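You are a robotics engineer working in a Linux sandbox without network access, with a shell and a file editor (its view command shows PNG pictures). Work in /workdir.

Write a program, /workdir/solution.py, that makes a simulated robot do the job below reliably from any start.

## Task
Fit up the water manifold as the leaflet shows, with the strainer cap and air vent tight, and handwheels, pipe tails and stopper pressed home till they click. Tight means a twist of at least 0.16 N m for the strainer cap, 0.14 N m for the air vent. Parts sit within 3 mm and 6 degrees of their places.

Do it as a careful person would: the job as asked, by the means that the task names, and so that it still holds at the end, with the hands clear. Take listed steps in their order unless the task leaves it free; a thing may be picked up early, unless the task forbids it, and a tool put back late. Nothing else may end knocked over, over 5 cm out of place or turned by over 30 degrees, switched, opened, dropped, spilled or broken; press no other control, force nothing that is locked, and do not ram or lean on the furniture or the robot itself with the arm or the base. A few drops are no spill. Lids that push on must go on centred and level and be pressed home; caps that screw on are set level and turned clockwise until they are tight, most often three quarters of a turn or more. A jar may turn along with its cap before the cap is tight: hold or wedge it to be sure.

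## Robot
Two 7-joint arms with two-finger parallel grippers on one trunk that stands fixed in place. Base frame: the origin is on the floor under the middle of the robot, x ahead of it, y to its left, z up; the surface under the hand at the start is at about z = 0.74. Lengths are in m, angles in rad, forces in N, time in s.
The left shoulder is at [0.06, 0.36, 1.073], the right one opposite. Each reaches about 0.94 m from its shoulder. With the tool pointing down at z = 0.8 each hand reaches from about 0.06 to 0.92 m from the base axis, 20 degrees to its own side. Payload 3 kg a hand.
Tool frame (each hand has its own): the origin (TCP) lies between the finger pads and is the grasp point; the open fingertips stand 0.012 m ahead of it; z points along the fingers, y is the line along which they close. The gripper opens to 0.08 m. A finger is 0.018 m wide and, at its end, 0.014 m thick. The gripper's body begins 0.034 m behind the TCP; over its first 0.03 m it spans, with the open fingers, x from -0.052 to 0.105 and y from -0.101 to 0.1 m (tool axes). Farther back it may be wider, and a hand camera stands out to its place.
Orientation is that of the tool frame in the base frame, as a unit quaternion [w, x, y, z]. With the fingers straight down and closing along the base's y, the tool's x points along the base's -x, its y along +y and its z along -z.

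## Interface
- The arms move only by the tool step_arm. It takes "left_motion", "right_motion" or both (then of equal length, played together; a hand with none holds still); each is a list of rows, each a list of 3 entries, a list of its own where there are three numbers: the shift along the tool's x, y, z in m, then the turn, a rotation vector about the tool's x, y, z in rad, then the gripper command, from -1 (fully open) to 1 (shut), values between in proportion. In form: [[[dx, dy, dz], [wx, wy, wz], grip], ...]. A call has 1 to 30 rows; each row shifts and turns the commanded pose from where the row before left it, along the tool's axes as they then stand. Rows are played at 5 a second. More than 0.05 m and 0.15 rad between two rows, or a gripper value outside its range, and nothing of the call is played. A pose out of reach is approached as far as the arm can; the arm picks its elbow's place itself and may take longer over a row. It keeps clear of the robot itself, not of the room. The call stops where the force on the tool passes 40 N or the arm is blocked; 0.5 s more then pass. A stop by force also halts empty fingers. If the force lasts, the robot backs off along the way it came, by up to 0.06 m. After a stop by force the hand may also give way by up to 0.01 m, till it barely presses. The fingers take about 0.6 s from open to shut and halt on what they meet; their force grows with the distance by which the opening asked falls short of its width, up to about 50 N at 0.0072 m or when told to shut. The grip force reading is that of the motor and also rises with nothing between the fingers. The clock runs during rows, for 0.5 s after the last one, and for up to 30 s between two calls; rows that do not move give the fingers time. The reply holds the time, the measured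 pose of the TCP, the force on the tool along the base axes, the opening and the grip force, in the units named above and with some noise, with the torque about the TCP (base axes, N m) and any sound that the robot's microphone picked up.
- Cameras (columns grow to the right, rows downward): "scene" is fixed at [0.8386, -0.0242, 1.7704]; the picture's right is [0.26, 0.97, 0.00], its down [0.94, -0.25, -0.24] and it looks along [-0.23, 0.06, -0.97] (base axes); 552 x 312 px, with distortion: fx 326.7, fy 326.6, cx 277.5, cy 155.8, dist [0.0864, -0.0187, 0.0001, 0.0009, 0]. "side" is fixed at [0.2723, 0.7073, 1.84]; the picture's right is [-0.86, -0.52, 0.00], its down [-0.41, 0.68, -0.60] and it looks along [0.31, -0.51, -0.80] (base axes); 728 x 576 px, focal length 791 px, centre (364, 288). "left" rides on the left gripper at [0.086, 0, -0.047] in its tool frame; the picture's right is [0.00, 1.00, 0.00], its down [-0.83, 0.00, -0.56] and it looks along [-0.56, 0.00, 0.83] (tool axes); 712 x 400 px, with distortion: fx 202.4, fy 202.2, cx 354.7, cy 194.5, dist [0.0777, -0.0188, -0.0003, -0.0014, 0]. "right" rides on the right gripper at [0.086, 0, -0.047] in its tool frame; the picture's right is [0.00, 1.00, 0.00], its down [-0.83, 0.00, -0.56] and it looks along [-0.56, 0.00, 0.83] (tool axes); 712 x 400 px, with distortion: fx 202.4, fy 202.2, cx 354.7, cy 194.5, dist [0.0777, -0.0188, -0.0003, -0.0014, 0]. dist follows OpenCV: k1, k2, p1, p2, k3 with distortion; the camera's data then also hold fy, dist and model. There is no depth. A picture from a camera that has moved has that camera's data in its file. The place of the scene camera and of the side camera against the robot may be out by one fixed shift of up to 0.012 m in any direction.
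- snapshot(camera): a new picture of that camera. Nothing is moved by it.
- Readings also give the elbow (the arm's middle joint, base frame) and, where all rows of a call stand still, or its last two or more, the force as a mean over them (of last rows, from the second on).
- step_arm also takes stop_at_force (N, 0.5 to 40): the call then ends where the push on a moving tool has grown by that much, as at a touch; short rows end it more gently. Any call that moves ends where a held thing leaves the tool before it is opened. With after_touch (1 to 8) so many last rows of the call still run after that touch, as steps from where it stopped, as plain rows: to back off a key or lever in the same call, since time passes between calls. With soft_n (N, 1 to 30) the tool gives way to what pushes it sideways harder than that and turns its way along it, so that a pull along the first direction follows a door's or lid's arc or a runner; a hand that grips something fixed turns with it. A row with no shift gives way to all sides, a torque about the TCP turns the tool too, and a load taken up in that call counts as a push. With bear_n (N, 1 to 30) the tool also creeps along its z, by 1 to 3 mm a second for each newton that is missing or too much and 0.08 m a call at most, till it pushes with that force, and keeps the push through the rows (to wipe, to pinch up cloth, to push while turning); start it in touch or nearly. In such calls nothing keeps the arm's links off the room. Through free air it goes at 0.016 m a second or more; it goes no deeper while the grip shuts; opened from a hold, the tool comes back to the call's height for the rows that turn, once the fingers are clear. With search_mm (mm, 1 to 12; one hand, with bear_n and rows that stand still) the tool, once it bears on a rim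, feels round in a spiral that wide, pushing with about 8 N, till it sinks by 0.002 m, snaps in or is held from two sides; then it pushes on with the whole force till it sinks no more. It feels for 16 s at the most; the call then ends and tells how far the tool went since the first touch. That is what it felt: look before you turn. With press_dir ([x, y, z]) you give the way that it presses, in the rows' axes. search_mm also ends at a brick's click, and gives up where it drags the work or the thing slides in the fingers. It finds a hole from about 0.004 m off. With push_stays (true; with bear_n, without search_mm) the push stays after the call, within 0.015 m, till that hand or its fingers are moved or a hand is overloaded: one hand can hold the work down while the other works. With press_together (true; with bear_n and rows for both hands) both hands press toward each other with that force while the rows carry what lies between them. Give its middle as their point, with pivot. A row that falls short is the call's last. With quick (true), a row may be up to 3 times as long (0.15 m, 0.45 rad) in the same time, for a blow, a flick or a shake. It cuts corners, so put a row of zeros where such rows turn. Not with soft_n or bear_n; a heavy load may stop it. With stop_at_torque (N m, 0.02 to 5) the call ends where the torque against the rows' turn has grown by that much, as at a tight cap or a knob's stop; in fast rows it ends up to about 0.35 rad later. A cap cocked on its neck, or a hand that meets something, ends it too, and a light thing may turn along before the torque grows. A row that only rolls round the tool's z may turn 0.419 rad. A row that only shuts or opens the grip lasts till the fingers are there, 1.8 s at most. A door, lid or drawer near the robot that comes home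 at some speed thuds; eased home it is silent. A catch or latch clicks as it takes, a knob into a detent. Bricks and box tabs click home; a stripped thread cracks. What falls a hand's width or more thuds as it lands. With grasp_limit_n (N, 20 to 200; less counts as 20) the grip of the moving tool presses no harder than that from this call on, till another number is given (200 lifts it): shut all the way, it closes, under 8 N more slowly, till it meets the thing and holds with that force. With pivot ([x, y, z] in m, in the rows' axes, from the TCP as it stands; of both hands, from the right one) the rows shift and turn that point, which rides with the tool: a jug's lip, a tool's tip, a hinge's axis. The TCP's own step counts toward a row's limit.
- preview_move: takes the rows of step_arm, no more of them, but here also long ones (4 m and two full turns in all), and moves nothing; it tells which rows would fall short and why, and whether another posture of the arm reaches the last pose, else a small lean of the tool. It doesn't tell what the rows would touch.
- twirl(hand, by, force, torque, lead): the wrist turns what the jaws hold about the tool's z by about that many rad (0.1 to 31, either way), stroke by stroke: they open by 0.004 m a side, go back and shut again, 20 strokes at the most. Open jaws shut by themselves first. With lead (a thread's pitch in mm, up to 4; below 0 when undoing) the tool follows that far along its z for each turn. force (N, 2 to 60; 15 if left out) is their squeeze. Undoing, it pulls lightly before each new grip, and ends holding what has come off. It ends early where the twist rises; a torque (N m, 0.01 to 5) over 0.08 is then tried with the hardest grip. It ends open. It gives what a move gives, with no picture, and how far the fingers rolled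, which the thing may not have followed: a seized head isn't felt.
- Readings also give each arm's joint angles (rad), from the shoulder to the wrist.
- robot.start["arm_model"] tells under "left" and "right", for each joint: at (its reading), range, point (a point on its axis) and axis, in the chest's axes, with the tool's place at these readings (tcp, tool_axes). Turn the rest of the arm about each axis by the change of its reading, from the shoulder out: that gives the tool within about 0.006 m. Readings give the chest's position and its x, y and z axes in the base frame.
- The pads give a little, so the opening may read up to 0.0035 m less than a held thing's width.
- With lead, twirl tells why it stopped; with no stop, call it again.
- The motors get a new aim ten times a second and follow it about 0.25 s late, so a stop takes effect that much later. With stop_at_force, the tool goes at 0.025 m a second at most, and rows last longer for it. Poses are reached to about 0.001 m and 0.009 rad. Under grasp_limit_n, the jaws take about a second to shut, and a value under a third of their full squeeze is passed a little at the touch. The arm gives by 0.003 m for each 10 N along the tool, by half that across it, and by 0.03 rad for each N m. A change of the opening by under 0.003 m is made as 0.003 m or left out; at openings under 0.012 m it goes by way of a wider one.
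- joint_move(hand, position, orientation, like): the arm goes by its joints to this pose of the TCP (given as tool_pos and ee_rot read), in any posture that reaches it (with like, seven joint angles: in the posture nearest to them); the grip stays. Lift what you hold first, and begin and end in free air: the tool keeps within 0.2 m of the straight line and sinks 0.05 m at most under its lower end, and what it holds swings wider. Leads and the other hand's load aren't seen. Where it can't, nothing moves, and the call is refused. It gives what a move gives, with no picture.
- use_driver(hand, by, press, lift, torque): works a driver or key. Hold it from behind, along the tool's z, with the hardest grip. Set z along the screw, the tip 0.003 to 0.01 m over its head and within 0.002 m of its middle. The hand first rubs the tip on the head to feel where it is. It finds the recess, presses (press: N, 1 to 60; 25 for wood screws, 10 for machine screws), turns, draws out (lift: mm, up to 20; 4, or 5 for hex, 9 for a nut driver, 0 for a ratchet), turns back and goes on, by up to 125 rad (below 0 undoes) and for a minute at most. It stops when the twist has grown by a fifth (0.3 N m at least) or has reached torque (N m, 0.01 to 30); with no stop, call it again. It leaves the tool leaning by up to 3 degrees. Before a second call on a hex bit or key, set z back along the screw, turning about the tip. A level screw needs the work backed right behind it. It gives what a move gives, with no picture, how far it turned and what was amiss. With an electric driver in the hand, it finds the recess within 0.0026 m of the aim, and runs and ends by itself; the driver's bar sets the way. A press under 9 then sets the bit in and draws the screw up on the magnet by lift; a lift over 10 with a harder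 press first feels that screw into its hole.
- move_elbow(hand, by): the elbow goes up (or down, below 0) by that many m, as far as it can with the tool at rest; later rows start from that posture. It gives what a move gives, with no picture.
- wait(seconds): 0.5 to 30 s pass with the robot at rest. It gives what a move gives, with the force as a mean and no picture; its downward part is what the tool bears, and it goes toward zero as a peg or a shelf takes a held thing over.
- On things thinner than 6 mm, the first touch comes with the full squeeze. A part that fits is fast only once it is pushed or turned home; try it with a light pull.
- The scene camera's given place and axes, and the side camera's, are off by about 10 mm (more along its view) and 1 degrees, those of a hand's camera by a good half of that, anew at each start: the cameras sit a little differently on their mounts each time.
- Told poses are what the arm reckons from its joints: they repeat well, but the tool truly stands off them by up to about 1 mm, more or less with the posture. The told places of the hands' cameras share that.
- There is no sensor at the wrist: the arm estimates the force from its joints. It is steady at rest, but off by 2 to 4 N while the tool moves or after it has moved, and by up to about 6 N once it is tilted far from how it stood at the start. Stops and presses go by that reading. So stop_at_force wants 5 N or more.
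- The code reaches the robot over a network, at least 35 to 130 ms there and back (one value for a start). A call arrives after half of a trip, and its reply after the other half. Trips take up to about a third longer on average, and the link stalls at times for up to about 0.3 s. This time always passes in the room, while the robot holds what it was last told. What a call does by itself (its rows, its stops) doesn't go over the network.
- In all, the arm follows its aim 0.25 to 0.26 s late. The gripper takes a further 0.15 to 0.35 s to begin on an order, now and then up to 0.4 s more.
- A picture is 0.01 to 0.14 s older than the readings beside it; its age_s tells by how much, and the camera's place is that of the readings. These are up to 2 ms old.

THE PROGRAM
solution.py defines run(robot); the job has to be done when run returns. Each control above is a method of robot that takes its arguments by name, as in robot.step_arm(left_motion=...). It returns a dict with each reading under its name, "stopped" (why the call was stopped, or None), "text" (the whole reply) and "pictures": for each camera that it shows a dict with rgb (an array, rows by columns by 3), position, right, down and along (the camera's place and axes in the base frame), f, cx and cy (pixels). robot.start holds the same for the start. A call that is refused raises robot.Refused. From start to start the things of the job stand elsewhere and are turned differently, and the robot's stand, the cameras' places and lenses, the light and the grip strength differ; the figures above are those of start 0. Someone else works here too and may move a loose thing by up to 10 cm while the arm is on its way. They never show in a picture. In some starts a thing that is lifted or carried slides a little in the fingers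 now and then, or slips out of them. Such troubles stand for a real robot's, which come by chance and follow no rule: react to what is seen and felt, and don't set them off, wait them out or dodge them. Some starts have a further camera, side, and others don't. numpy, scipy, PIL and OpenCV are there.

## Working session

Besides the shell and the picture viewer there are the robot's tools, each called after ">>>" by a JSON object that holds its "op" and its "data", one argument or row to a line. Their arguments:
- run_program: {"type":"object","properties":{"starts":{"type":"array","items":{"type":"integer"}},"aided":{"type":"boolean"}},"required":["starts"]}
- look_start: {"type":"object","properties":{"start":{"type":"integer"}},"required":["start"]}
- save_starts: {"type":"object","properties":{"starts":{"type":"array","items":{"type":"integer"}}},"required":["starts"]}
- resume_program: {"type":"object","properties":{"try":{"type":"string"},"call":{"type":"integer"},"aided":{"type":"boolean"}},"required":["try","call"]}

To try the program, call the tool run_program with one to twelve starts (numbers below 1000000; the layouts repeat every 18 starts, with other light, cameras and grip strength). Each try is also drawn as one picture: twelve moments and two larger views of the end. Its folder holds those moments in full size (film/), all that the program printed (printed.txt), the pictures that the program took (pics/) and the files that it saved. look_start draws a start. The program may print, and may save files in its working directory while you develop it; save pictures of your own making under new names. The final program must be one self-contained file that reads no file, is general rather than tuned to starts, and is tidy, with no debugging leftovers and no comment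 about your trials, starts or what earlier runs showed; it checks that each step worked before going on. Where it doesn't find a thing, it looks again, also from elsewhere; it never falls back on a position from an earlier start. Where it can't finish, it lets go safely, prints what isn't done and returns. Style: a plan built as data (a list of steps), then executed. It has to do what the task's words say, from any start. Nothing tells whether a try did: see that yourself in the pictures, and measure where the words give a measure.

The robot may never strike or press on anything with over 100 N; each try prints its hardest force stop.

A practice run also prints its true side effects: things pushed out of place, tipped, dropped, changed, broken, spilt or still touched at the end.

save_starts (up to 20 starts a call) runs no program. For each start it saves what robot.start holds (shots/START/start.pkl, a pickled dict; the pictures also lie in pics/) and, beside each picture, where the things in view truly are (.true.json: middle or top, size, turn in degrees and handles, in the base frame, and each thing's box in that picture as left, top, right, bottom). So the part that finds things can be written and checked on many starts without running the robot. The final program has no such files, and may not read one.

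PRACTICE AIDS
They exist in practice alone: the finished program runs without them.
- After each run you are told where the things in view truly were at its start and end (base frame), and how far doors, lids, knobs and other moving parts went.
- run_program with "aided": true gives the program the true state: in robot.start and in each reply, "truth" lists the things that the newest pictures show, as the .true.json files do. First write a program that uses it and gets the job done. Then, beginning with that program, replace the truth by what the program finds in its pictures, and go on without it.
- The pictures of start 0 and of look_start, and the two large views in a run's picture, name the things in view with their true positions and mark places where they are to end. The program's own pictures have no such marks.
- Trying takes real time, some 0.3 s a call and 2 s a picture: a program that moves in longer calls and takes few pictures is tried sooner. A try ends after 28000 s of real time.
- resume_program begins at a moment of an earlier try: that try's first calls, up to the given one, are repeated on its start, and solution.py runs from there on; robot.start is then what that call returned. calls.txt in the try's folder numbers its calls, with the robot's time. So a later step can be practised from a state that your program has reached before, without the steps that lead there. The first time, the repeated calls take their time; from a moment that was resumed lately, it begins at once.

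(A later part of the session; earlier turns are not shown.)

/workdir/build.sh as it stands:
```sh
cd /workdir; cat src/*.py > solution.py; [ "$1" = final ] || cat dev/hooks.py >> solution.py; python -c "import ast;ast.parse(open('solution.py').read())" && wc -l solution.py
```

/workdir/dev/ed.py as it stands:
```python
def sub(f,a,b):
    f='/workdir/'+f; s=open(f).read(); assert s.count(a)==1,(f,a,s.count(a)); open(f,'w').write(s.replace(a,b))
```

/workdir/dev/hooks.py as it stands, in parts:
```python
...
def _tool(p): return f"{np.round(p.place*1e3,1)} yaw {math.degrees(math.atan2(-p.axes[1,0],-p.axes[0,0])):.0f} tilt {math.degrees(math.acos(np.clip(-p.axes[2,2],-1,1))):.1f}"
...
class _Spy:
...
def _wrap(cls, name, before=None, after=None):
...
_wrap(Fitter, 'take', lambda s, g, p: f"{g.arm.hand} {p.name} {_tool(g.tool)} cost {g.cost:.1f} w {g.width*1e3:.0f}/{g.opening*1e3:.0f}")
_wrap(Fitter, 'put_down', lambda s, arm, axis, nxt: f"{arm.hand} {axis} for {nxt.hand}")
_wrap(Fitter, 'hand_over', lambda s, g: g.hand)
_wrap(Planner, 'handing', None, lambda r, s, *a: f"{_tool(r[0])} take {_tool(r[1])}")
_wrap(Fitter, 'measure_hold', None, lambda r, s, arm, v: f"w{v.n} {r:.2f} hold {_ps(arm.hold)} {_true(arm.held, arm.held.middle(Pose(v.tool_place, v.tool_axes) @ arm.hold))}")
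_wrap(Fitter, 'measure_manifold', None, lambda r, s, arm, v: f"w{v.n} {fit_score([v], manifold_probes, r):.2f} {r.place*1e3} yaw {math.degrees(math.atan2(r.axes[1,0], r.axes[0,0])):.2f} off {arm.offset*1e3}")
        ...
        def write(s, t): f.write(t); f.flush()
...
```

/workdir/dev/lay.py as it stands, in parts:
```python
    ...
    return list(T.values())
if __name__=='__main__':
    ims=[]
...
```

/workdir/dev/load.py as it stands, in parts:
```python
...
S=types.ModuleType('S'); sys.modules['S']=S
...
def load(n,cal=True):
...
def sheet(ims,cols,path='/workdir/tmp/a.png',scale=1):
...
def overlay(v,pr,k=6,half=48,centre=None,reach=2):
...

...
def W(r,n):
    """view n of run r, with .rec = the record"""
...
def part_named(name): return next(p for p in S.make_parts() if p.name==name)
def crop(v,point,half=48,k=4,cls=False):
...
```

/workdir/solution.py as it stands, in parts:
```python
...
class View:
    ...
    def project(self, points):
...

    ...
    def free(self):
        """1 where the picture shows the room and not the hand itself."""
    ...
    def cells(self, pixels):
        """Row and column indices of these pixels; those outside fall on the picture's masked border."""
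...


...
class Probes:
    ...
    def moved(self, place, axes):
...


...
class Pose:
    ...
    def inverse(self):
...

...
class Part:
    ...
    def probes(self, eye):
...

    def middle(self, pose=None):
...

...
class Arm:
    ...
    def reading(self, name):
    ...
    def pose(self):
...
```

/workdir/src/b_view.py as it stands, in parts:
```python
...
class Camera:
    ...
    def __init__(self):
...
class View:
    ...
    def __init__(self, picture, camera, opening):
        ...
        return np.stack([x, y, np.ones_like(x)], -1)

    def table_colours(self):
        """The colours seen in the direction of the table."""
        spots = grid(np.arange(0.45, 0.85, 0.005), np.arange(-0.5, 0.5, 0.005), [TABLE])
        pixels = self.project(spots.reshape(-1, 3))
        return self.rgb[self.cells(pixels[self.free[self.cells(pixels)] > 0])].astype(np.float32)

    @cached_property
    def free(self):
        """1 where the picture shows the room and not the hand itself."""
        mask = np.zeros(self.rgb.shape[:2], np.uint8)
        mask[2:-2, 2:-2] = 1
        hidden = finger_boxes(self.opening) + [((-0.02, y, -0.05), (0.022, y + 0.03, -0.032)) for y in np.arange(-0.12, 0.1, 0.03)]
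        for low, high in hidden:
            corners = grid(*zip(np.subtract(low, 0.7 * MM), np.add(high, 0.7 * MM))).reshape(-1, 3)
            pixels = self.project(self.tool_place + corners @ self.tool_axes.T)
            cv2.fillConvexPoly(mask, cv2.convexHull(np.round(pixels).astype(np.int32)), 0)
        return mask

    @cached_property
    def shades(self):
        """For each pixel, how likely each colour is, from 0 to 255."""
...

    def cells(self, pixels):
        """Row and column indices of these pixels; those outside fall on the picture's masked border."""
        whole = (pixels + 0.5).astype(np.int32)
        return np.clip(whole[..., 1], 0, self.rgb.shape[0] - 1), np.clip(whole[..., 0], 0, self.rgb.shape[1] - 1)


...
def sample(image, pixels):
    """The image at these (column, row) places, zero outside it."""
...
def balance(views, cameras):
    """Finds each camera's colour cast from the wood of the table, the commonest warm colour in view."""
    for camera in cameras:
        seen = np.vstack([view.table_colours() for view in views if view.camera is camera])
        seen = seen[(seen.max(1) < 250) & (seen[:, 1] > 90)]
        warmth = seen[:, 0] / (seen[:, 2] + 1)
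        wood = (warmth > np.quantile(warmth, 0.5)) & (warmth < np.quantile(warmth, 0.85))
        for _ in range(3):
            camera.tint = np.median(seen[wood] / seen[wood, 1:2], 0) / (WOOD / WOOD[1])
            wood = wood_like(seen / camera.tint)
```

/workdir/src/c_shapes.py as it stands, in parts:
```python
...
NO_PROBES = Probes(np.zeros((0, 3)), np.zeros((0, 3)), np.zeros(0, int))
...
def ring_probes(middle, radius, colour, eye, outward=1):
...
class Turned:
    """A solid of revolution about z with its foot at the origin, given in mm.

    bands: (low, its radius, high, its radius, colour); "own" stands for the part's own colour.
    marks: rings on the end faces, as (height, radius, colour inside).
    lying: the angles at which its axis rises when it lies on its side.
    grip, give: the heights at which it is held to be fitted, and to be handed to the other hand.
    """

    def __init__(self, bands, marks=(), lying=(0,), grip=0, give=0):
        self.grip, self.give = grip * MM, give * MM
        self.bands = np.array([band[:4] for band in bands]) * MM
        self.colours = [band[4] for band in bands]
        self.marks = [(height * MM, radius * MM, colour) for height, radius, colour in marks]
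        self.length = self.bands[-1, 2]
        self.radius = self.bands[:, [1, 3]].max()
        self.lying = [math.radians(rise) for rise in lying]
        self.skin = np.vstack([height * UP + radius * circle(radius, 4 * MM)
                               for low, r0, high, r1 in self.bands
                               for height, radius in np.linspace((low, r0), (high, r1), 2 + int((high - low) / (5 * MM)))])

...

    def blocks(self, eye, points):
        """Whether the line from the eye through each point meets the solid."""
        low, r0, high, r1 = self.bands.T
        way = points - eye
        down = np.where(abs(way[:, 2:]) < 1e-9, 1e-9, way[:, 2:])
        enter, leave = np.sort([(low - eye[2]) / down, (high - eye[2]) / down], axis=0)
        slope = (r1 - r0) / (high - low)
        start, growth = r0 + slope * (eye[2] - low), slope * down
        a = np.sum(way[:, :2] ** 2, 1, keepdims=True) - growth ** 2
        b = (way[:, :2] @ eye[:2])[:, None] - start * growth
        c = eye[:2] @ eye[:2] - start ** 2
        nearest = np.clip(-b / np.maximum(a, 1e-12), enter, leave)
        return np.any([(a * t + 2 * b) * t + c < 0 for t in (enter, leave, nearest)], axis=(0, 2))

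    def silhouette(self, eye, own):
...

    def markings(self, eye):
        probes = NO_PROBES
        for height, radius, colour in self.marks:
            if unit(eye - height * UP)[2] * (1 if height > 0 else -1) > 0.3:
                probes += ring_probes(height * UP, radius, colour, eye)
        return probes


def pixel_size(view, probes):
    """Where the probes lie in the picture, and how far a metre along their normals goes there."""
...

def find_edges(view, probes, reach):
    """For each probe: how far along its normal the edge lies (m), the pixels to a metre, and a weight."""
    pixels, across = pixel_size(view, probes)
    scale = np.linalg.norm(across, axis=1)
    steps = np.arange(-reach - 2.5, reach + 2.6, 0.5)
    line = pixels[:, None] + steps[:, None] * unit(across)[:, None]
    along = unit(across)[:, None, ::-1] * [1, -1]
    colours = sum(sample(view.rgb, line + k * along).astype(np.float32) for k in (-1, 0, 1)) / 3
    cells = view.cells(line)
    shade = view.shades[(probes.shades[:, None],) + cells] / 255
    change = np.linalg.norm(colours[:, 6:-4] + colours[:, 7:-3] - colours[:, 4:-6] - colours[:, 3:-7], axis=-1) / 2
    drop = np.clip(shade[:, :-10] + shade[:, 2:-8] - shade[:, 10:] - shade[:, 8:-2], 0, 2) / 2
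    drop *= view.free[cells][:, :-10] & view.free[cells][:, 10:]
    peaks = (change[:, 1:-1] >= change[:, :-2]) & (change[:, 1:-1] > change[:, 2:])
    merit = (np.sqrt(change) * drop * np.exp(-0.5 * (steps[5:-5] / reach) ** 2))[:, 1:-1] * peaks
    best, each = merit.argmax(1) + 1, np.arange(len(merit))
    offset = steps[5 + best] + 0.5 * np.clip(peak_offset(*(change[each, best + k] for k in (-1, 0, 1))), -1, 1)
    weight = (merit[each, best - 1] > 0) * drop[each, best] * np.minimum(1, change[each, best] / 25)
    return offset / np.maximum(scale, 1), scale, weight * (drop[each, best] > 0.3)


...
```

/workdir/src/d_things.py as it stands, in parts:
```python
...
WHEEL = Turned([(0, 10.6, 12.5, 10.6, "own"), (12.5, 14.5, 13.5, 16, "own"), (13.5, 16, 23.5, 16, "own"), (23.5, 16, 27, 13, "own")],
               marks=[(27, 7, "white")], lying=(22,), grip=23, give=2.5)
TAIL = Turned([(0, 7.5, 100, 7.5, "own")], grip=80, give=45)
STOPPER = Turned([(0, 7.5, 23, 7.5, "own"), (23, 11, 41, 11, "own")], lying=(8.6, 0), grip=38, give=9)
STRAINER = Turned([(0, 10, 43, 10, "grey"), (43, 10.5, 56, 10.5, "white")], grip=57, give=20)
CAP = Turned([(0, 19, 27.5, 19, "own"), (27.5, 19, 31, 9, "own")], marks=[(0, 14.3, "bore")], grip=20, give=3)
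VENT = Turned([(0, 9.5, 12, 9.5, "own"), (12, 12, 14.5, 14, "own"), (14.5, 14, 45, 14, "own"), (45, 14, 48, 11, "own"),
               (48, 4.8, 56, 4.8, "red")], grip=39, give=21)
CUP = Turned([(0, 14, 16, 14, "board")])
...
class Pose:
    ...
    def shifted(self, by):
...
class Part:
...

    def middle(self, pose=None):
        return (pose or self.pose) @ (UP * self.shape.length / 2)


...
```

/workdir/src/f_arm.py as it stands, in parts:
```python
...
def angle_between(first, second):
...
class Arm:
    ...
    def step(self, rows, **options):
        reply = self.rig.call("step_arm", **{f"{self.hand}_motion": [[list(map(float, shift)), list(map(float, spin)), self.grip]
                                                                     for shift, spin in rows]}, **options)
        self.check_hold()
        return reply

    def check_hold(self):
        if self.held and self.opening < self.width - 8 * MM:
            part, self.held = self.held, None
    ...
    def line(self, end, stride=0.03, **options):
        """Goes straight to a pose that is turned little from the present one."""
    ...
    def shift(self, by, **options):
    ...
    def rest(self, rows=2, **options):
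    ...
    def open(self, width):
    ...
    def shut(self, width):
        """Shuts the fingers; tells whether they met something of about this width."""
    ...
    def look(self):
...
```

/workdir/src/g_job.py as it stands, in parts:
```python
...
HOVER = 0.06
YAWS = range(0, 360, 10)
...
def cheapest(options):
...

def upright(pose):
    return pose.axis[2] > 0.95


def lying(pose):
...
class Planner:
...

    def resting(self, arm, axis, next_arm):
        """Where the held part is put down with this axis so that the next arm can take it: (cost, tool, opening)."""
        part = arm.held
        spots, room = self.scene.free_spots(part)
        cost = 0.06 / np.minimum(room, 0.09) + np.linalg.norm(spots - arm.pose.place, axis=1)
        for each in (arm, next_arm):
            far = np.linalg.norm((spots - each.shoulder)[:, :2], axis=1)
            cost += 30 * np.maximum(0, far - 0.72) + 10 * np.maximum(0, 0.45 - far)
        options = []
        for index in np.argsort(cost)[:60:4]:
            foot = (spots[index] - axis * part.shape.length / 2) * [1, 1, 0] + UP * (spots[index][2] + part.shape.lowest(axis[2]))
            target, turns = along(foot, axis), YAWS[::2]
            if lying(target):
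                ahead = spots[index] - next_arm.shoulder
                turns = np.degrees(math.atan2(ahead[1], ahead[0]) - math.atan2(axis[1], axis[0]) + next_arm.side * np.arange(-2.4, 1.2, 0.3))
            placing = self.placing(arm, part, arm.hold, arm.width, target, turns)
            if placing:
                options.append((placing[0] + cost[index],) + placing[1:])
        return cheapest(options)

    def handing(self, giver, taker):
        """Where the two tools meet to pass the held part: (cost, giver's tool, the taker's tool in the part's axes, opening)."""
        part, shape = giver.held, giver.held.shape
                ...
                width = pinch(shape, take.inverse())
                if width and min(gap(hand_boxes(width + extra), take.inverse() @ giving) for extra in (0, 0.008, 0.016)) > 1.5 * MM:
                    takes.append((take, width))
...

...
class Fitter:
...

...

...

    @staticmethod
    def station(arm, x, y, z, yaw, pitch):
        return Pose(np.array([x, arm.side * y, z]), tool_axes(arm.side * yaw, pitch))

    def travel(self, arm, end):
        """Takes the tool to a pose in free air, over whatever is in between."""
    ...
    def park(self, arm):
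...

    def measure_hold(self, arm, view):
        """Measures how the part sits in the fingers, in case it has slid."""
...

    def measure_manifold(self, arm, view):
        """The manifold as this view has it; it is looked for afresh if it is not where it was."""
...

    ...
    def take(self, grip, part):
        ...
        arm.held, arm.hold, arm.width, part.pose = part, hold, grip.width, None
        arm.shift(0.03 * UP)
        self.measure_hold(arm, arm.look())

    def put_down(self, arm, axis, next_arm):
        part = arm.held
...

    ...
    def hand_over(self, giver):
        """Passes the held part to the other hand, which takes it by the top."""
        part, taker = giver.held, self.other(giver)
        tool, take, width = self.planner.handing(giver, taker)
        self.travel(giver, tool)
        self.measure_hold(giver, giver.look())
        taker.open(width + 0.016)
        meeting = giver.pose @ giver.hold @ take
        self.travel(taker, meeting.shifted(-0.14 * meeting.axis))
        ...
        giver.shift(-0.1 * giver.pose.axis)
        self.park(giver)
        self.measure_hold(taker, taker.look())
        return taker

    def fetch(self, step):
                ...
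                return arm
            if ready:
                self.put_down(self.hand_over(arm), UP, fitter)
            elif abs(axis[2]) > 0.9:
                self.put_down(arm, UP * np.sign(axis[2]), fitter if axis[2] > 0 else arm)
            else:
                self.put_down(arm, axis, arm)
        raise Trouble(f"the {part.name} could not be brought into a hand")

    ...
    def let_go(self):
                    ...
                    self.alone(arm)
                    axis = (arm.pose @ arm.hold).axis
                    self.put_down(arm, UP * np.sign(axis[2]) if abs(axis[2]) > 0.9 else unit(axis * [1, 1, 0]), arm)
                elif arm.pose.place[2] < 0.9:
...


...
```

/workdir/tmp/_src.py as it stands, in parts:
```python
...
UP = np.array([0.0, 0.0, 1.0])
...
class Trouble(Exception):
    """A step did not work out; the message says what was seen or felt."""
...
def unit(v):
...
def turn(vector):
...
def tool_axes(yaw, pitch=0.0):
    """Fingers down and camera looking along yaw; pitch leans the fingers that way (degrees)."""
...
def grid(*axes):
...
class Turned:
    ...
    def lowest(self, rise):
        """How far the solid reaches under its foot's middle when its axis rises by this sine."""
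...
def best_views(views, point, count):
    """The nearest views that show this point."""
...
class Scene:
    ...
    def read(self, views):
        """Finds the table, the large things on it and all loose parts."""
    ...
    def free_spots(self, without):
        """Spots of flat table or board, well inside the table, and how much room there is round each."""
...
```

```bash
cd /workdir/dev && ls -l --time-style=full-iso ../runs/011_start3/{solution.py,w000.pkl,w020.pkl,w060.pkl,log.txt,film.png} ../runs/011_start6/{solution.py,w000.pkl,w020.pkl,log.txt,film.png} | cut -c24-; ls ../runs/011_start3/w*.pkl | wc -l; sed -i "s|def run_dir(r): .*|def run_dir(r): return glob.glob(f'/workdir/runs/{int(str(r).split(\"s\")[0]):03d}_start{str(r).split(\"s\")[1] if \"s\" in str(r) else \"*\"}')[0]|" load.py; cat > x.py <<'EOF'
from load import *
ims=[]
for r,n in (('11s3',17),('11s3',23),('11s3',28),('11s3',49)):
    v=W(r,n); name,pl,ax=v.rec['held']; p=part_named(name); pose=S.Pose(v.tool_place,v.tool_axes)@S.Pose(pl,ax)
    pr=p.probes(pose.inverse()@v.place).moved(pose.place,pose.axes); pr=pr[v.free[v.cells(v.project(pr.points))]>0]
    ims+= [overlay(v,pr,k=3,half=80,centre=p.middle(pose)),crop(v,p.middle(pose),80,3,True)]
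    print(pl,ax[:,2],v.camera.mount,v.tool_place-v.reading.place)
sheet(ims,4,scale=0.8)
EOF
python x.py
```

```text
t 1616399 1970-01-01 00:00:00.000000000 +0000 ../runs/011_start3/film.png
t    7278 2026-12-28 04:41:25.993636576 +0000 ../runs/011_start3/log.txt
t   87366 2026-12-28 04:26:29.295729298 +0000 ../runs/011_start3/solution.py
t  385836 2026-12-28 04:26:35.205952012 +0000 ../runs/011_start3/w000.pkl
t  457438 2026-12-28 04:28:35.377349685 +0000 ../runs/011_start3/w020.pkl
t  402856 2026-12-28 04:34:57.395709691 +0000 ../runs/011_start3/w060.pkl
t 1594631 1970-01-01 00:00:00.000000000 +0000 ../runs/011_start6/film.png
t    9429 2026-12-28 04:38:28.450623165 +0000 ../runs/011_start6/log.txt
t   87366 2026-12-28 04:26:28.870257921 +0000 ../runs/011_start6/solution.py
t  395078 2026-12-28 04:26:34.862883571 +0000 ../runs/011_start6/w000.pkl
t  389169 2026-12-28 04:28:46.353746828 +0000 ../runs/011_start6/w020.pkl
125
[-0.    -0.     0.057] [ 0.001  0.    -1.   ] [ 0.003 -0.001 -0.001  0.005 -0.001  0.001] [0.001 0.    0.001]
[-0.001  0.     0.02 ] [ 0.003 -0.    -1.   ] [ 0.003 -0.001 -0.001  0.005 -0.001  0.001] [0.001 0.    0.   ]
[0.017 0.    0.001] [-1.    -0.     0.001] [ 0.003 -0.001 -0.001  0.005 -0.001  0.001] [ 0.001 -0.     0.   ]
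[ 0.017  0.    -0.   ] [-1. -0.  0.] [ 0.003 -0.001 -0.001  0.005 -0.001  0.001] [ 0.001 -0.     0.   ]
```

View /workdir/tmp/a.png

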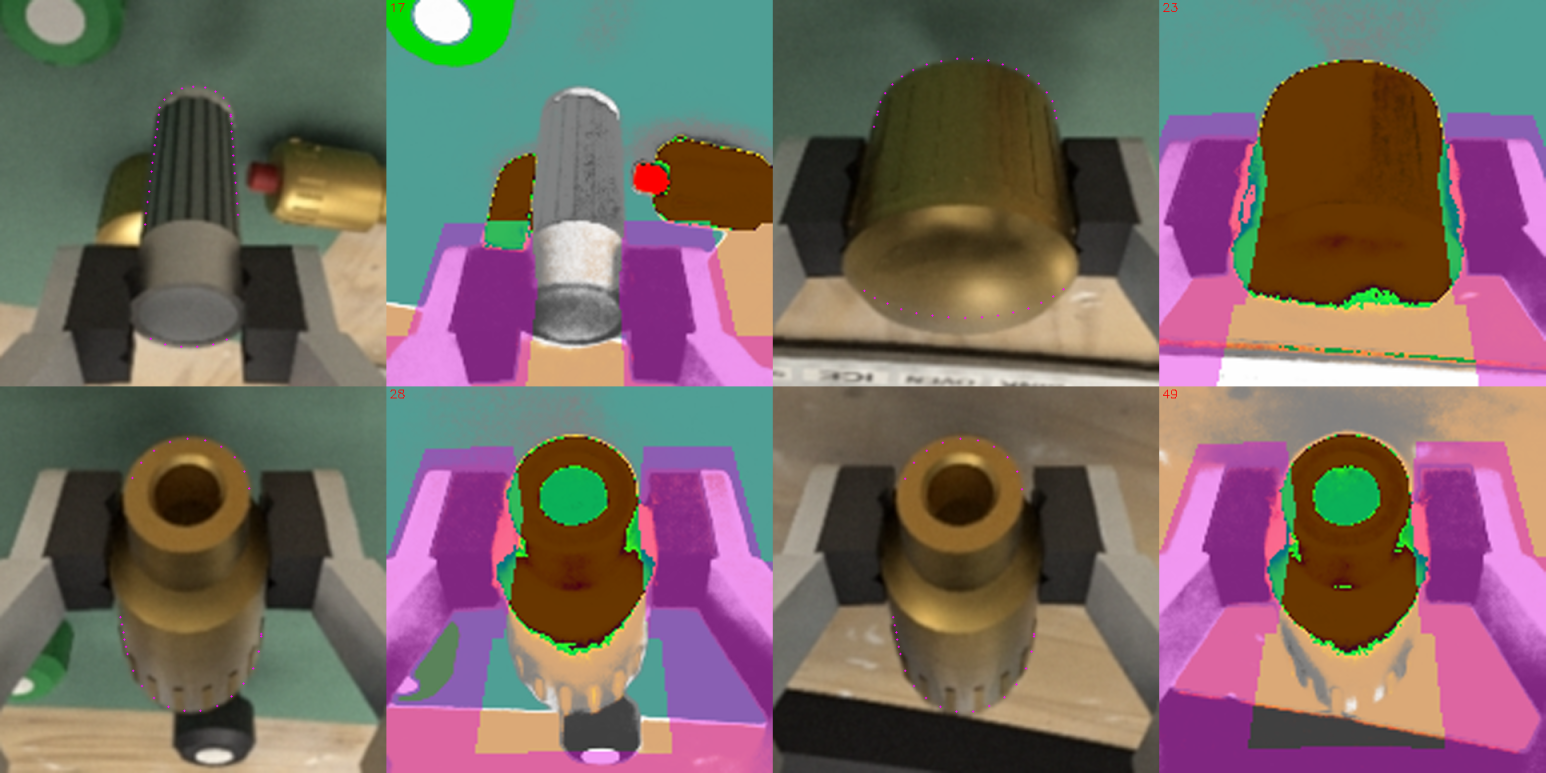

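```bash
cd /workdir/dev && python - <<'EOF'
from ed import sub
sub('src/b_view.py','''    def cells(self, pixels):''','''    @cached_property
    def slopes(self):
        """How fast the colour changes from column to column, and from row to row."""
        smooth = np.log(cv2.GaussianBlur(self.rgb.astype(np.float32), (0, 0), 0.8) + 20)
        return cv2.Sobel(smooth, -1, 1, 0) / 8, cv2.Sobel(smooth, -1, 0, 1) / 8

    def cells(self, pixels):''')
sub('src/c_shapes.py','''    def blocks(self, eye, points):
        """Whether the line from the eye through each point meets the solid."""''','''    def blocks(self, eye, points, share=9.0):
        """Whether the line from the eye to each point meets the solid within this share of the way."""''')
sub('src/c_shapes.py','''        nearest = np.clip(-b / np.maximum(a, 1e-12), enter, leave)
        return np.any([(a * t + 2 * b) * t + c < 0 for t in (enter, leave, nearest)], axis=(0, 2))''','''        leave = np.minimum(leave, share)
        nearest = np.clip(-b / np.maximum(a, 1e-12), enter, leave)
        return np.any([((a * t + 2 * b) * t + c < 0) & (enter < leave) for t in (enter, leave, nearest)], axis=(0, 2))''')
sub('src/c_shapes.py','''    def markings(self, eye):''','''    def creases(self, eye):
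        """Probes on the sharp rims that face the eye."""
        probes = sum((ring_probes(height * UP, radius, "white", eye) for height, radius in self.rims), NO_PROBES)
        return probes[~self.blocks(eye, probes.points, 0.985)]

    def markings(self, eye):''')
sub('src/c_shapes.py','''    def __init__(self, bands, marks=(), lying=(0,), grip=0, give=0):
        self.grip, self.give = grip * MM, give * MM''','''    def __init__(self, bands, marks=(), rims=(), lying=(0,), grip=0, give=0):
        self.grip, self.give, self.rims = grip * MM, give * MM, np.array(rims) * MM''')
sub('src/c_shapes.py','''    lying: the angles''','''    rims: sharp edges, as (height, radius).
    lying: the angles''')
sub('src/c_shapes.py','''def find_edges(''','''def sharpness(view, probes, shifts):
    """For each shift of the probes: how much of them lies on edges of any colour, from 0 to 1."""
    across = unit(pixel_size(view, probes)[1])
    pixels = view.project(probes.points + shifts[:, None])
    sideways, downward = (sample(slope, pixels) for slope in view.slopes)
    over = np.linalg.norm(sideways * across[:, :1] + downward * across[:, 1:], axis=-1)
    beside = np.linalg.norm(sideways * across[:, 1:] - downward * across[:, :1], axis=-1)
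    seen = view.free[view.cells(pixels)]
    return np.sum(seen * np.maximum(over - 1.5 * beside, 0) / (over + 0.06), axis=1) / (seen.sum(1) + 15.0)


def find_edges(''')
sub('src/d_things.py','marks=[(27, 7, "white")],','marks=[(27, 7, "white")], rims=[(0, 10.6), (27, 7)],')
sub('src/d_things.py','"own")], grip=80','"own")], rims=[(0, 7.5), (100, 7.5)], grip=80')
sub('src/d_things.py','lying=(8.6, 0)','rims=[(0, 7.5), (23, 11), (41, 11)], lying=(8.6, 0)')
sub('src/d_things.py','"white")], grip=57','"white")], rims=[(0, 10), (43, 10.5), (56, 10.5)], grip=57')
sub('src/d_things.py','"bore")], grip=20','"bore")], rims=[(0, 19), (0, 14.3)], grip=20')
sub('src/d_things.py','"red")], grip=39','"red")], rims=[(0, 9.5), (0, 5), (14.5, 14), (56, 4.8)], grip=39')
sub('src/d_things.py','''    def middle(self''','''    def edges(self, eye):
        return self.shape.silhouette(eye, self.colour) + self.shape.creases(eye)

    def middle(self''')
EOF
cat > t_hold.py <<'EOF'
from load import *
MM=S.MM
def scan(v,p,hold):
    tool=S.Pose(v.tool_place,v.tool_axes)
    g=S.grid(np.arange(-8,9)*MM,[0.0],np.arange(-8,16)*MM).reshape(-1,3); out=[]
    for lean in np.arange(-24,25,2):
        pose=tool@S.Pose(np.zeros(3),S.turn([0,np.radians(lean),0]))@hold
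        sc=S.sharpness(v,p.edges(pose.inverse()@v.place).moved(pose.place,pose.axes),g@tool.axes.T)
        out+=[(s,lean,*(x[[0,2]]*1e3)) for s,x in zip(sc,g)]
    return np.array(out)
if __name__=='__main__':
  ims=[]
  for r,n0,ns in (('11s3',17,(17,18)),('11s3',23,(23,24)),('11s3',28,(28,29,32)),('11s3',49,(49,50)),(10,17,(18,19))):
    name,pl,ax=W(r,n0).rec['held']; p=part_named(name); hold=S.Pose(pl,ax)
    for n in ns:
        v=W(r,n); t=time.time(); o=scan(v,p,hold); near=(abs(o[:,1])<=2)&(abs(o[:,2])<=1)&(abs(o[:,3])<=1); far=(abs(o[:,1])>6)|(abs(o[:,2])>3)|(abs(o[:,3])>3)
        print(r,n,name,'zero',o[(o[:,1:]==0).all(1)][0,0].round(2),'near',o[near][o[near,0].argmax()],'best',o[o[:,0].argmax()],'far',o[far][o[far,0].argmax()],'med',np.median(o[:,0]).round(2),f'{time.time()-t:.1f}s')
        pose=S.Pose(v.tool_place,v.tool_axes)@hold
        pr=p.edges(pose.inverse()@v.place).moved(pose.place,pose.axes); pr=pr[v.free[v.cells(v.project(pr.points))]>0]
        if n in (18,24,29) and r!=10: ims+= [overlay(v,pr,k=4,half=70,centre=p.middle(pose))]
  sheet(ims,3)
EOF
python t_hold.py
```

```text
11s3 17 strainer zero 0.42 near [ 0.455 -2.    -1.     0.   ] best [ 0.47 -2.   -2.    1.  ] far [ 0.429  0.    -5.     3.   ] med 0.15 0.2s
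11s3 18 strainer zero 0.47 near [ 0.481  2.    -1.     0.   ] best [ 0.494  2.    -2.     1.   ] far [ 0.474  4.    -4.     2.   ] med 0.21 0.2s
11s3 23 strainer cap zero 0.35 near [ 0.417 -2.     0.    -1.   ] best [ 0.486 -6.     1.    -1.   ] far [ 0.481 -8.     0.     0.   ] med 0.11 0.2s
11s3 24 strainer cap zero 0.28 near [ 0.304 -2.     0.    -1.   ] best [  0.403 -16.      4.      0.   ] far [  0.403 -16.      4.      0.   ] med 0.11 0.2s
11s3 28 air vent zero 0.34 near [ 0.393  0.     1.    -1.   ] best [ 0.394 22.    -5.    10.   ] far [ 0.394 22.    -5.    10.   ] med 0.1 0.3s
11s3 29 air vent zero 0.36 near [ 0.365 -2.    -1.     0.   ] best [ 0.406 22.     8.    -1.   ] far [ 0.406 22.     8.    -1.   ] med 0.1 0.3s
11s3 32 air vent zero 0.41 near [ 0.425  0.    -1.     0.   ] best [ 0.433  2.     3.    -2.   ] far [ 0.404  4.     4.    -3.   ] med 0.1 0.3s
11s3 49 air vent zero 0.38 near [ 0.417  0.     1.    -1.   ] best [ 0.417  0.     1.    -1.   ] far [ 0.377 24.    -5.    10.   ] med 0.1 0.3s
11s3 50 air vent zero 0.41 near [ 0.423  0.     1.    -1.   ] best [ 0.484 20.     6.     0.   ] far [ 0.484 20.     6.     0.   ] med 0.11 0.3s
10 18 strainer zero 0.46 near [0.46 0.   0.   0.  ] best [ 0.481 -2.    -2.     1.   ] far [ 0.47  0.   -5.    3.  ] med 0.21 0.2s
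10 19 strainer zero 0.49 near [0.489 0.    0.    0.   ] best [ 0.5 -4.   0.   0. ] far [ 0.468 -2.    -4.     2.   ] med 0.19 0.2s
```

View /workdir/tmp/a.png

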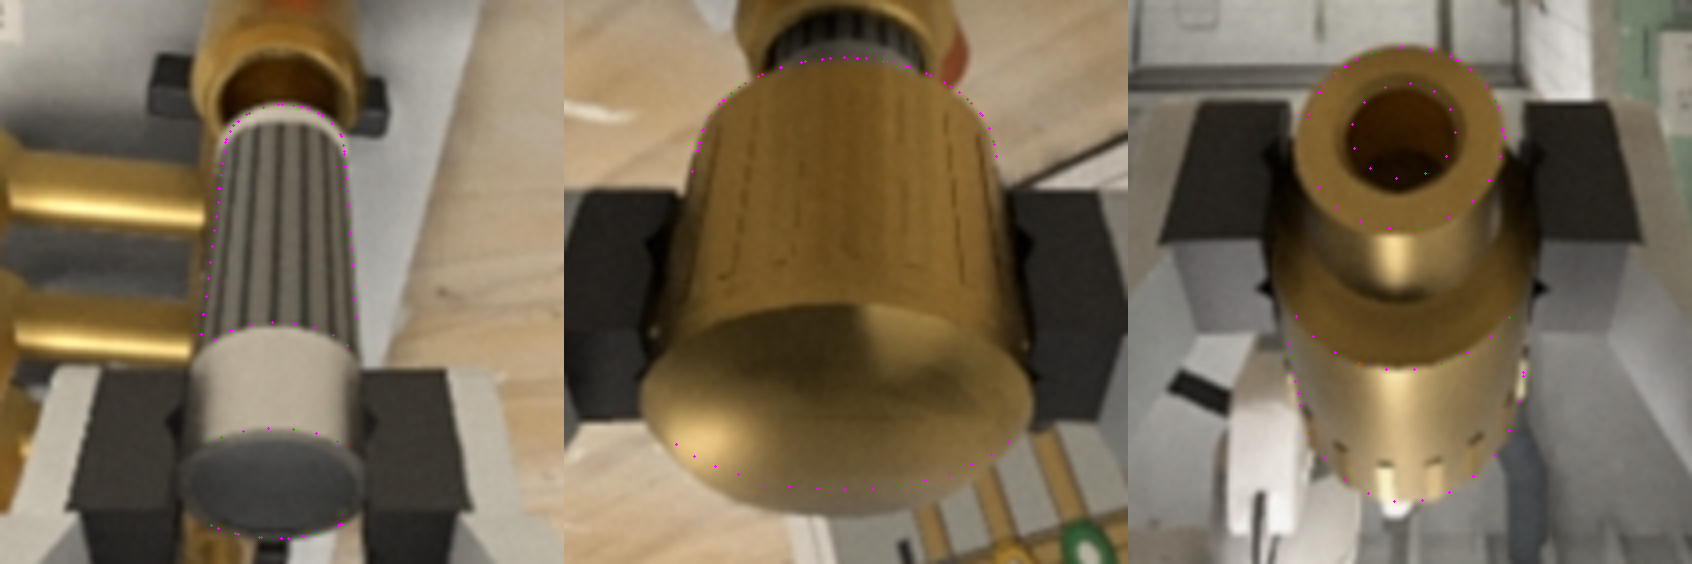

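```bash
cd /workdir/dev && grep -n "measure_hold\|take" ../runs/011_start6/log.txt | cut -c1-150 | head; cat > t_rim.py <<'EOF'
from load import *
MM=S.MM
def rims(items,hs,rs,top=4):
    tot=np.zeros((len(hs),len(rs)))
    for r,n0,n in items:
        name,pl,ax=W(r,n0).rec['held']; p=part_named(name); v=W(r,n); pose=S.Pose(v.tool_place,v.tool_axes)@S.Pose(pl,ax); eye=pose.inverse()@v.place
        for i,h in enumerate(hs):
            for j,rr in enumerate(rs):
                pr=S.ring_probes(h*MM*S.UP,rr*MM,'white',eye); pr=pr.moved(pose.place,pose.axes)
                tot[i,j]+=S.sharpness(v,pr,np.zeros((1,3)))[0]/len(items)
    idx=np.argsort(-tot.ravel())[:top]; print(name,[(float(hs[k//len(rs)]),float(rs[k%len(rs)]),round(float(tot.ravel()[k]),2)) for k in idx])
if __name__=='__main__':
    cap=[('11s3',23,23),('11s3',23,24),('11s6',22,22),('11s6',22,23)]
    rims(cap,np.arange(25,33,.5),np.arange(15,20.1,.5)); rims(cap,np.arange(-2,3,.5),np.arange(17,20.1,.5))
    st=[('11s3',17,17),('11s3',17,18),(10,17,18),(10,17,19)]
    rims(st,np.arange(53,59,.5),np.arange(9,12,.25)); rims(st,np.arange(41,47,.5),np.arange(9,12,.25)); rims(st,np.arange(-2,6,.5),np.arange(9,12,.25))
    ve=[('11s3',28,28),('11s3',28,29),('11s3',49,49),('11s3',49,50)]
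    rims(ve,np.arange(-2,3,.5),np.arange(8,11,.25)); rims(ve,np.arange(-2,3,.5),np.arange(4,7,.25)); rims(ve,np.arange(12,18,.5),np.arange(12,15,.25));  rims(ve,np.arange(9,14,.5),np.arange(8,11,.25))
EOF
python t_rim.py
```

```text
5:[43|91]  take left strainer [664.7 319.6 805.4] yaw -70 tilt 0.0 cost 1.1 w 21/37
7:[49|100]   measure_hold -> w17 0.53 hold [-4.13  0.49 56.71] z[ 0.04  0.   -1.  ] | vs truth [ 2.41 -2.03  0.87] tilt 1
8:[51|103]  measure_hold -> w18 0.49 hold [-3.87  0.41 56.56] z[ 0.04  0.01 -1.  ] | vs truth [ 1.85 -1.67  0.25] tilt 2
20:[63|126]  take left strainer cap [764.5 245.3 768.2] yaw -70 tilt 0.0 cost 0.9 w 38/54
22:[69|134]   measure_hold -> w21 0.90 hold [-0.57  0.39 20.7 ] z[-0.02  0.   -1.  ] | vs truth [ 1.13 -0.28 -1.03] tilt 0
23:[71|137]  measure_hold -> w22 0.70 hold [-0.46  0.24 20.78] z[-0.03  0.   -1.  ] | vs truth [ 1.34 -0.95 -0.09] tilt 1
34:[85|242]  take left air vent [823.1 201.5 762.2] yaw -95 tilt 1.1 cost 1.7 w 28/44
36:[91|252]   measure_hold -> w26 0.85 hold [22.93  0.81 -5.03] z[-0.96 -0.01  0.29] | vs truth [ 2.26  6.66 -2.61] tilt 90
38:[91|252]   handing -> [529.3 -19.3 893.3] yaw -90 tilt 46.9 take [ 0.  0. 41.] yaw -90 tilt 0.0
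39:[93|257]   measure_hold -> w27 0.86 hold [ 22.05   0.73 -10.33] z[-0.81 -0.01  0.59] | vs truth [  1.23   2.69 -10.99] tilt 42
strainer cap [(30.5, 17.0, 0.16), (31.0, 16.0, 0.16), (29.5, 20.0, 0.16), (31.0, 15.5, 0.16)]
strainer cap [(0.0, 18.5, 0.18), (-0.5, 18.0, 0.18), (-1.0, 18.0, 0.17), (0.0, 18.0, 0.17)]
strainer [(56.0, 10.0, 0.3), (56.0, 10.25, 0.3), (56.0, 10.75, 0.3), (56.5, 10.0, 0.3)]
strainer [(44.0, 11.0, 0.24), (44.0, 10.75, 0.24), (43.5, 10.75, 0.24), (43.5, 10.5, 0.23)]
strainer [(5.0, 10.25, 0.21), (5.0, 10.5, 0.2), (4.5, 10.25, 0.2), (4.5, 10.0, 0.2)]
air vent [(0.0, 9.75, 0.33), (0.5, 9.75, 0.32), (0.0, 9.5, 0.31), (0.0, 10.0, 0.31)]
air vent [(1.5, 5.5, 0.35), (2.0, 5.5, 0.35), (1.5, 5.75, 0.35), (1.5, 5.25, 0.35)]
air vent [(13.5, 14.25, 0.2), (14.0, 14.25, 0.2), (14.0, 14.0, 0.2), (14.5, 14.0, 0.2)]
air vent [(10.0, 10.75, 0.17), (9.5, 10.75, 0.17), (9.0, 10.75, 0.16), (10.0, 10.5, 0.16)]
```

```bash
cd /workdir/dev && cat > x.py <<'EOF'
from t_rim import *
cap=[('11s3',23,23),('11s3',23,24),('11s6',21,21),('11s6',21,22)]
rims(cap,np.arange(25,33,.5),np.arange(15,20.1,.25),6); rims(cap,np.arange(-2,3,.5),np.arange(17,20.1,.25))
ims=[]
for n in range(18,24):
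    cams,vs,T=load(n); t=[t for t in T if t['name']=='strainer cap'][0]
    v=S.best_views(vs,np.array(t['centre']),1)[0]; ims.append(crop(v,t['centre'],40,4))
print(t)
sheet(ims,6,scale=0.8)
EOF
python x.py
```

```text
strainer cap [(29.0, 20.0, 0.21), (30.5, 16.75, 0.21), (30.5, 17.0, 0.2), (30.5, 16.5, 0.2), (30.0, 18.0, 0.2), (31.0, 15.5, 0.2)]
strainer cap [(-0.5, 18.25, 0.23), (-0.5, 18.0, 0.22), (-1.0, 18.0, 0.22), (-1.0, 17.75, 0.22)]
{'name': 'strainer cap', 'centre': [0.601, 0.087, 0.763], 'size': [0.038, 0.038, 0.031], 'yaw': -169.0, 'tilt': 0, 'foot_top_z': [0.748, 0.779]}
```

View /workdir/tmp/a.png

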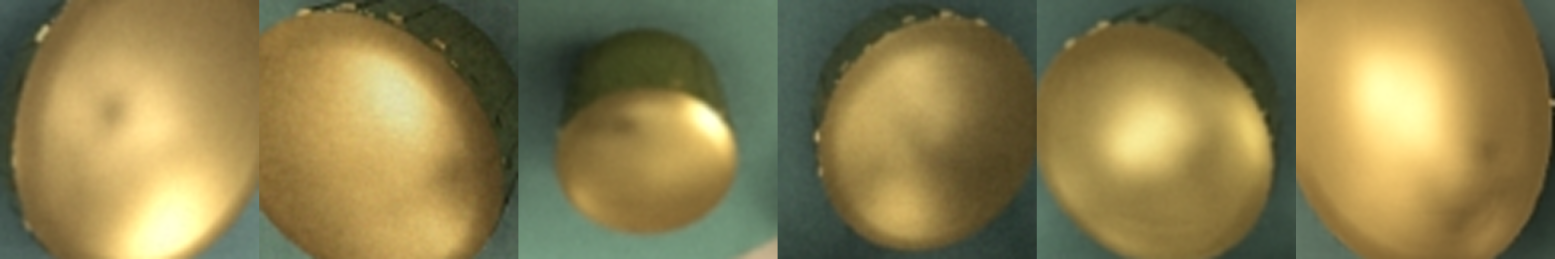

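```bash
cd /workdir/dev && python - <<'EOF'
from ed import sub
import re
sub('src/d_things.py','[(0, 19, 27.5, 19, "own"), (27.5, 19, 31, 9, "own")]','[(0, 18.6, 29, 19, "own"), (29, 19, 31, 16, "own")]')
sub('src/d_things.py','rims=[(0, 19), (0, 14.3)]','rims=[(0, 18.6), (0, 14.3), (29, 19)]')
sub('src/d_things.py','rims=[(0, 10), (43, 10.5), (56, 10.5)]','rims=[(0, 10), (4.7, 10), (43.5, 10.5), (56, 10.5)]')
sub('src/d_things.py','rims=[(0, 9.5), (0, 5), (14.5, 14), (56, 4.8)]','rims=[(0, 9.6), (1.2, 5.5), (14.2, 14), (56, 4.8)]')
s=open('../src/g_job.py').read()
a=s.index('    def measure_hold('); b=s.index('    def measure_manifold(')
s=s[:a]+'''    def check_hold(self, arm, view):
        """Looks whether the part still sits in the fingers as it did, and follows it if it has slid; tells whether it has."""
        tool, options = Pose(view.tool_place, view.tool_axes), []
        shifts = grid(np.arange(-8, 9) * MM, [0.0], np.arange(-8, 16) * MM).reshape(-1, 3)
        downhill = unit(-UP @ tool.axes * [1, 0, 1])
        unlikely = 12 * np.linalg.norm(shifts - np.maximum(shifts @ downhill, 0)[:, None] * downhill * 0.7, axis=1)
        for lean in np.radians(np.arange(-24, 25, 2)):
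            hold = Pose(np.zeros(3), turn([0, lean, 0])) @ arm.hold
            pose = tool @ hold
            score = sharpness(view, arm.held.edges(pose.inverse() @ view.place).moved(pose.place, pose.axes), shifts @ tool.axes.T)
            score -= unlikely + 0.25 * abs(lean)
            options.append((score.max(), score[(abs(shifts).max(1) < 1.5 * MM) & (abs(lean) < 0.01)].max(initial=-1), hold.shifted(shifts[score.argmax()])))
        best, _, hold = max(options, key=lambda option: option[0])
        slid = best > max(option[1] for option in options) + 0.05
        if slid:
            arm.hold = hold
        return slid

'''+s[b:]
s=s.replace('self.measure_hold(','self.check_hold(')
a=s.index('    def resting('); b=s.index('    def handing(')
s=s[:a]+'''    def resting(self, arm, tilts, next_arm):
        """Where the held part is put down for the next arm, at the first of these tilts that suits: (cost, tool, opening)."""
        part = arm.held
        spots, room = self.scene.free_spots(part)
        cost = 0.06 / np.minimum(room, 0.09) + np.linalg.norm(spots - arm.pose.place, axis=1)
        for each in (arm, next_arm):
            far = np.linalg.norm((spots - each.shoulder)[:, :2], axis=1)
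            cost += 30 * np.maximum(0, far - 0.72) + 10 * np.maximum(0, 0.45 - far)
        for tilt in tilts:
            pitch = min(np.arange(-50, 70, 0.5), key=lambda each: abs(tilt_of(tool_axes(0, each) @ arm.hold.axis) - tilt) + abs(each) / 50)
            axes, options = tool_axes(0, pitch) @ arm.hold.axes, []
            axis = axes[:, 2]
            for index in np.argsort(cost)[:120:6] if abs(tilt_of(axis) - tilt) < 4 else ():
                foot = (spots[index] - axis * part.shape.length / 2) * [1, 1, 0] + UP * (spots[index][2] + part.shape.lowest(axis[2]))
                target, turns = Pose(foot, axes), YAWS[::2]
                if lying(target):
                    ahead = spots[index] - next_arm.shoulder
                    turns = np.degrees(math.atan2(ahead[1], ahead[0]) - math.atan2(axis[1], axis[0]) + next_arm.side * np.arange(-2.4, 1.2, 0.3))
                placing = self.placing(arm, part, arm.hold, arm.width, target, turns)
                if placing:
                    options.append((placing[0] + cost[index],) + placing[1:])
            if options:
                return cheapest(options)
        raise Trouble(f"there is no room to put the {part.name} down")

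'''+s[b:]
s=s.replace('''def upright(pose):''','''def tilt_of(axis):
    return math.degrees(math.acos(np.clip(axis[2], -1, 1)))


def upright(pose):''')
a=s.index('    def put_down('); b=s.index('    @staticmethod\n    def aligned')
s=s[:a]+'''    def put_down(self, arm, next_arm):
        """Sets the held part on a free spot: upright if the grip allows it, else in any way that it can rest."""
        part = arm.held
        tilts = [0, *(90 - math.degrees(rise) for rise in part.shape.lying), 90, 180]
        for _ in range(3):
            _, tool, opening = self.planner.resting(arm, tilts, next_arm)
            self.travel(arm, tool.shifted(0.025 * UP))
            if not self.check_hold(arm, arm.look()):
                break
        arm.line(tool.shifted(0.008 * UP))
        arm.line(tool.shifted(-0.008 * UP), stride=0.003, stop_at_force=5)
        part.pose = tool @ arm.hold
        arm.open(opening)
        arm.shift(HOVER * UP)

'''+s[b:]
a=s.index('        tool, take, width = self.planner.handing'); b=s.index('            taker.open(width + 0.016)\n            taker.shift')
s=s[:a]+'''        for _ in range(3):
            tool, take, width = self.planner.handing(giver, taker)
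            self.travel(giver, tool)
            if not self.check_hold(giver, giver.look()):
                break
        taker.open(width + 0.016)
        meeting = giver.pose @ giver.hold @ take
        self.travel(taker, meeting.shifted(-0.14 * meeting.axis))
        taker.line(meeting.shifted(-0.03 * meeting.axis))
        if taker.line(meeting, stop_at_force=10) or not taker.shut(width):
'''+s[b:]
s=s.replace('''        self.park(giver)
        self.check_hold(taker, taker.look())
''','''        self.park(giver)
''')
s=s.replace('''        arm.shift(0.03 * UP)
        self.check_hold(arm, arm.look())
''','''        arm.shift(0.03 * UP)
''')
a=s.index('            if ready:\n'); b=s.index('        raise Trouble(f"the {part.name} could not be brought')
s=s[:a]+'''            if ready:
                self.put_down(self.hand_over(arm), fitter)
            else:
                self.put_down(arm, fitter if axis[2] > 0.9 else arm)
'''+s[b:]
s=s.replace('''                    axis = (arm.pose @ arm.hold).axis
                    self.put_down(arm, UP * np.sign(axis[2]) if abs(axis[2]) > 0.9 else unit(axis * [1, 1, 0]), arm)''','''                    self.put_down(arm, arm)''')
s=s.replace('for extra in (0, 0.008, 0.016)) > 1.5 * MM','for extra in (0, 0.008, 0.016)) > 2.5 * MM')
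open('../src/g_job.py','w').write(s)
sub('src/f_arm.py','''        self.check_hold()
        return reply

    def check_hold(self):
''','''        self.check_grip()
        return reply

    def check_grip(self):
''')
sub('dev/hooks.py','''lambda s, arm, axis, nxt: f"{arm.hand} {axis} for {nxt.hand}")''','''lambda s, arm, nxt: f"{arm.hand} for {nxt.hand}", lambda r, s, arm, nxt: _tool(arm.pose))''')
sub('dev/hooks.py','''_wrap(Fitter, 'measure_hold', None, lambda r, s, arm, v: f"w{v.n} {r:.2f} hold''','''_wrap(Fitter, 'check_hold', None, lambda r, s, arm, v: f"w{v.n} {'SLID' if r else 'ok'} hold''')
EOF
cat > x.py <<'EOF'
from load import *
class A: pass
for r,n0,ns in (('11s3',17,(17,18)),('11s3',23,(23,24)),('11s3',28,(28,29,32)),('11s3',49,(49,50)),(10,17,(18,19)),('11s6',21,(21,22)),('11s6',26,(26,27))):
    name,pl,ax=W(r,n0).rec['held']
    for n in ns:
        v=W(r,n); out=[]
        for dz,lean in ((0,0),(2,0),(4,0),(8,0),(0,5),(0,-10)):
            a=A(); a.held=part_named(name); true=S.Pose(pl,ax); down=S.unit(-S.UP@v.tool_axes*[1,0,1])
            a.hold=S.Pose(np.zeros(3),S.turn([0,np.radians(lean),0]))@true.shifted(-down*dz*1e-3)
            s=S.Fitter.check_hold(None,a,v); e=(a.hold.place-true.place)[[0,2]]*1e3
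            out.append(f"{'S' if s else '-'}({e[0]:.0f},{e[1]:.0f},{np.degrees(S.angle_between(a.hold,true)):.0f})")
        print(r,n,name,*out)
EOF
python x.py
```

```text
11s3 17 strainer -(0,0,0) -(0,-2,0) S(0,0,0) S(0,0,0) S(1,-0,1) S(-0,0,0)
11s3 18 strainer -(0,0,0) -(0,-2,0) S(0,0,0) S(0,0,0) S(1,-0,1) S(-0,0,0)
11s3 23 strainer cap -(0,0,0) S(0,0,0) S(0,0,0) S(0,0,0) -(2,-0,5) -(-3,-0,10)
11s3 24 strainer cap -(0,0,0) S(-0,0,0) S(-0,0,0) S(-1,-0,2) -(2,-0,5) -(-3,-0,10)
11s3 28 air vent -(0,0,0) -(0,-2,0) S(1,-1,0) S(1,-1,0) S(-0,0,1) S(1,-1,0)
11s3 29 air vent -(0,0,0) S(-0,0,2) S(-1,1,2) S(0,-0,2) -(-0,-1,5) S(-1,1,2)
11s3 32 air vent -(0,0,0) -(-1,-2,0) S(-0,0,0) S(1,-1,0) S(-0,0,1) S(0,0,0)
11s3 49 air vent -(0,0,0) -(0,-2,0) S(2,-1,0) S(1,-1,0) S(-0,-0,1) S(0,-0,0)
11s3 50 air vent -(0,0,0) S(1,0,2) S(-1,1,2) S(0,0,2) S(-0,0,1) S(-0,1,2)
10 18 strainer -(0,0,0) -(0,-2,0) S(0,0,0) S(0,0,0) S(1,-0,1) S(0,0,0)
10 19 strainer -(0,0,0) -(-0,-2,0) S(-0,0,0) S(-0,0,0) S(-1,0,1) S(0,0,0)
11s6 21 strainer cap -(0,0,0) S(-2,1,2) S(-2,1,2) S(-1,1,2) -(2,-0,5) S(-1,1,4)
11s6 22 strainer cap -(0,0,0) S(-2,1,2) S(-2,1,2) S(-2,1,2) S(-1,1,1) S(-2,1,2)
11s6 26 air vent -(0,0,0) -(0,-2,0) S(1,-1,0) S(1,-1,0) S(1,-1,1) S(-0,1,2)
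11s6 27 air vent -(0,0,0) -(-1,-1,0) S(-1,1,2) S(0,-0,0) S(-1,0,1) S(-1,1,2)
```

```bash
cd /workdir && bash build.sh
```

```text
1755 solution.py
```

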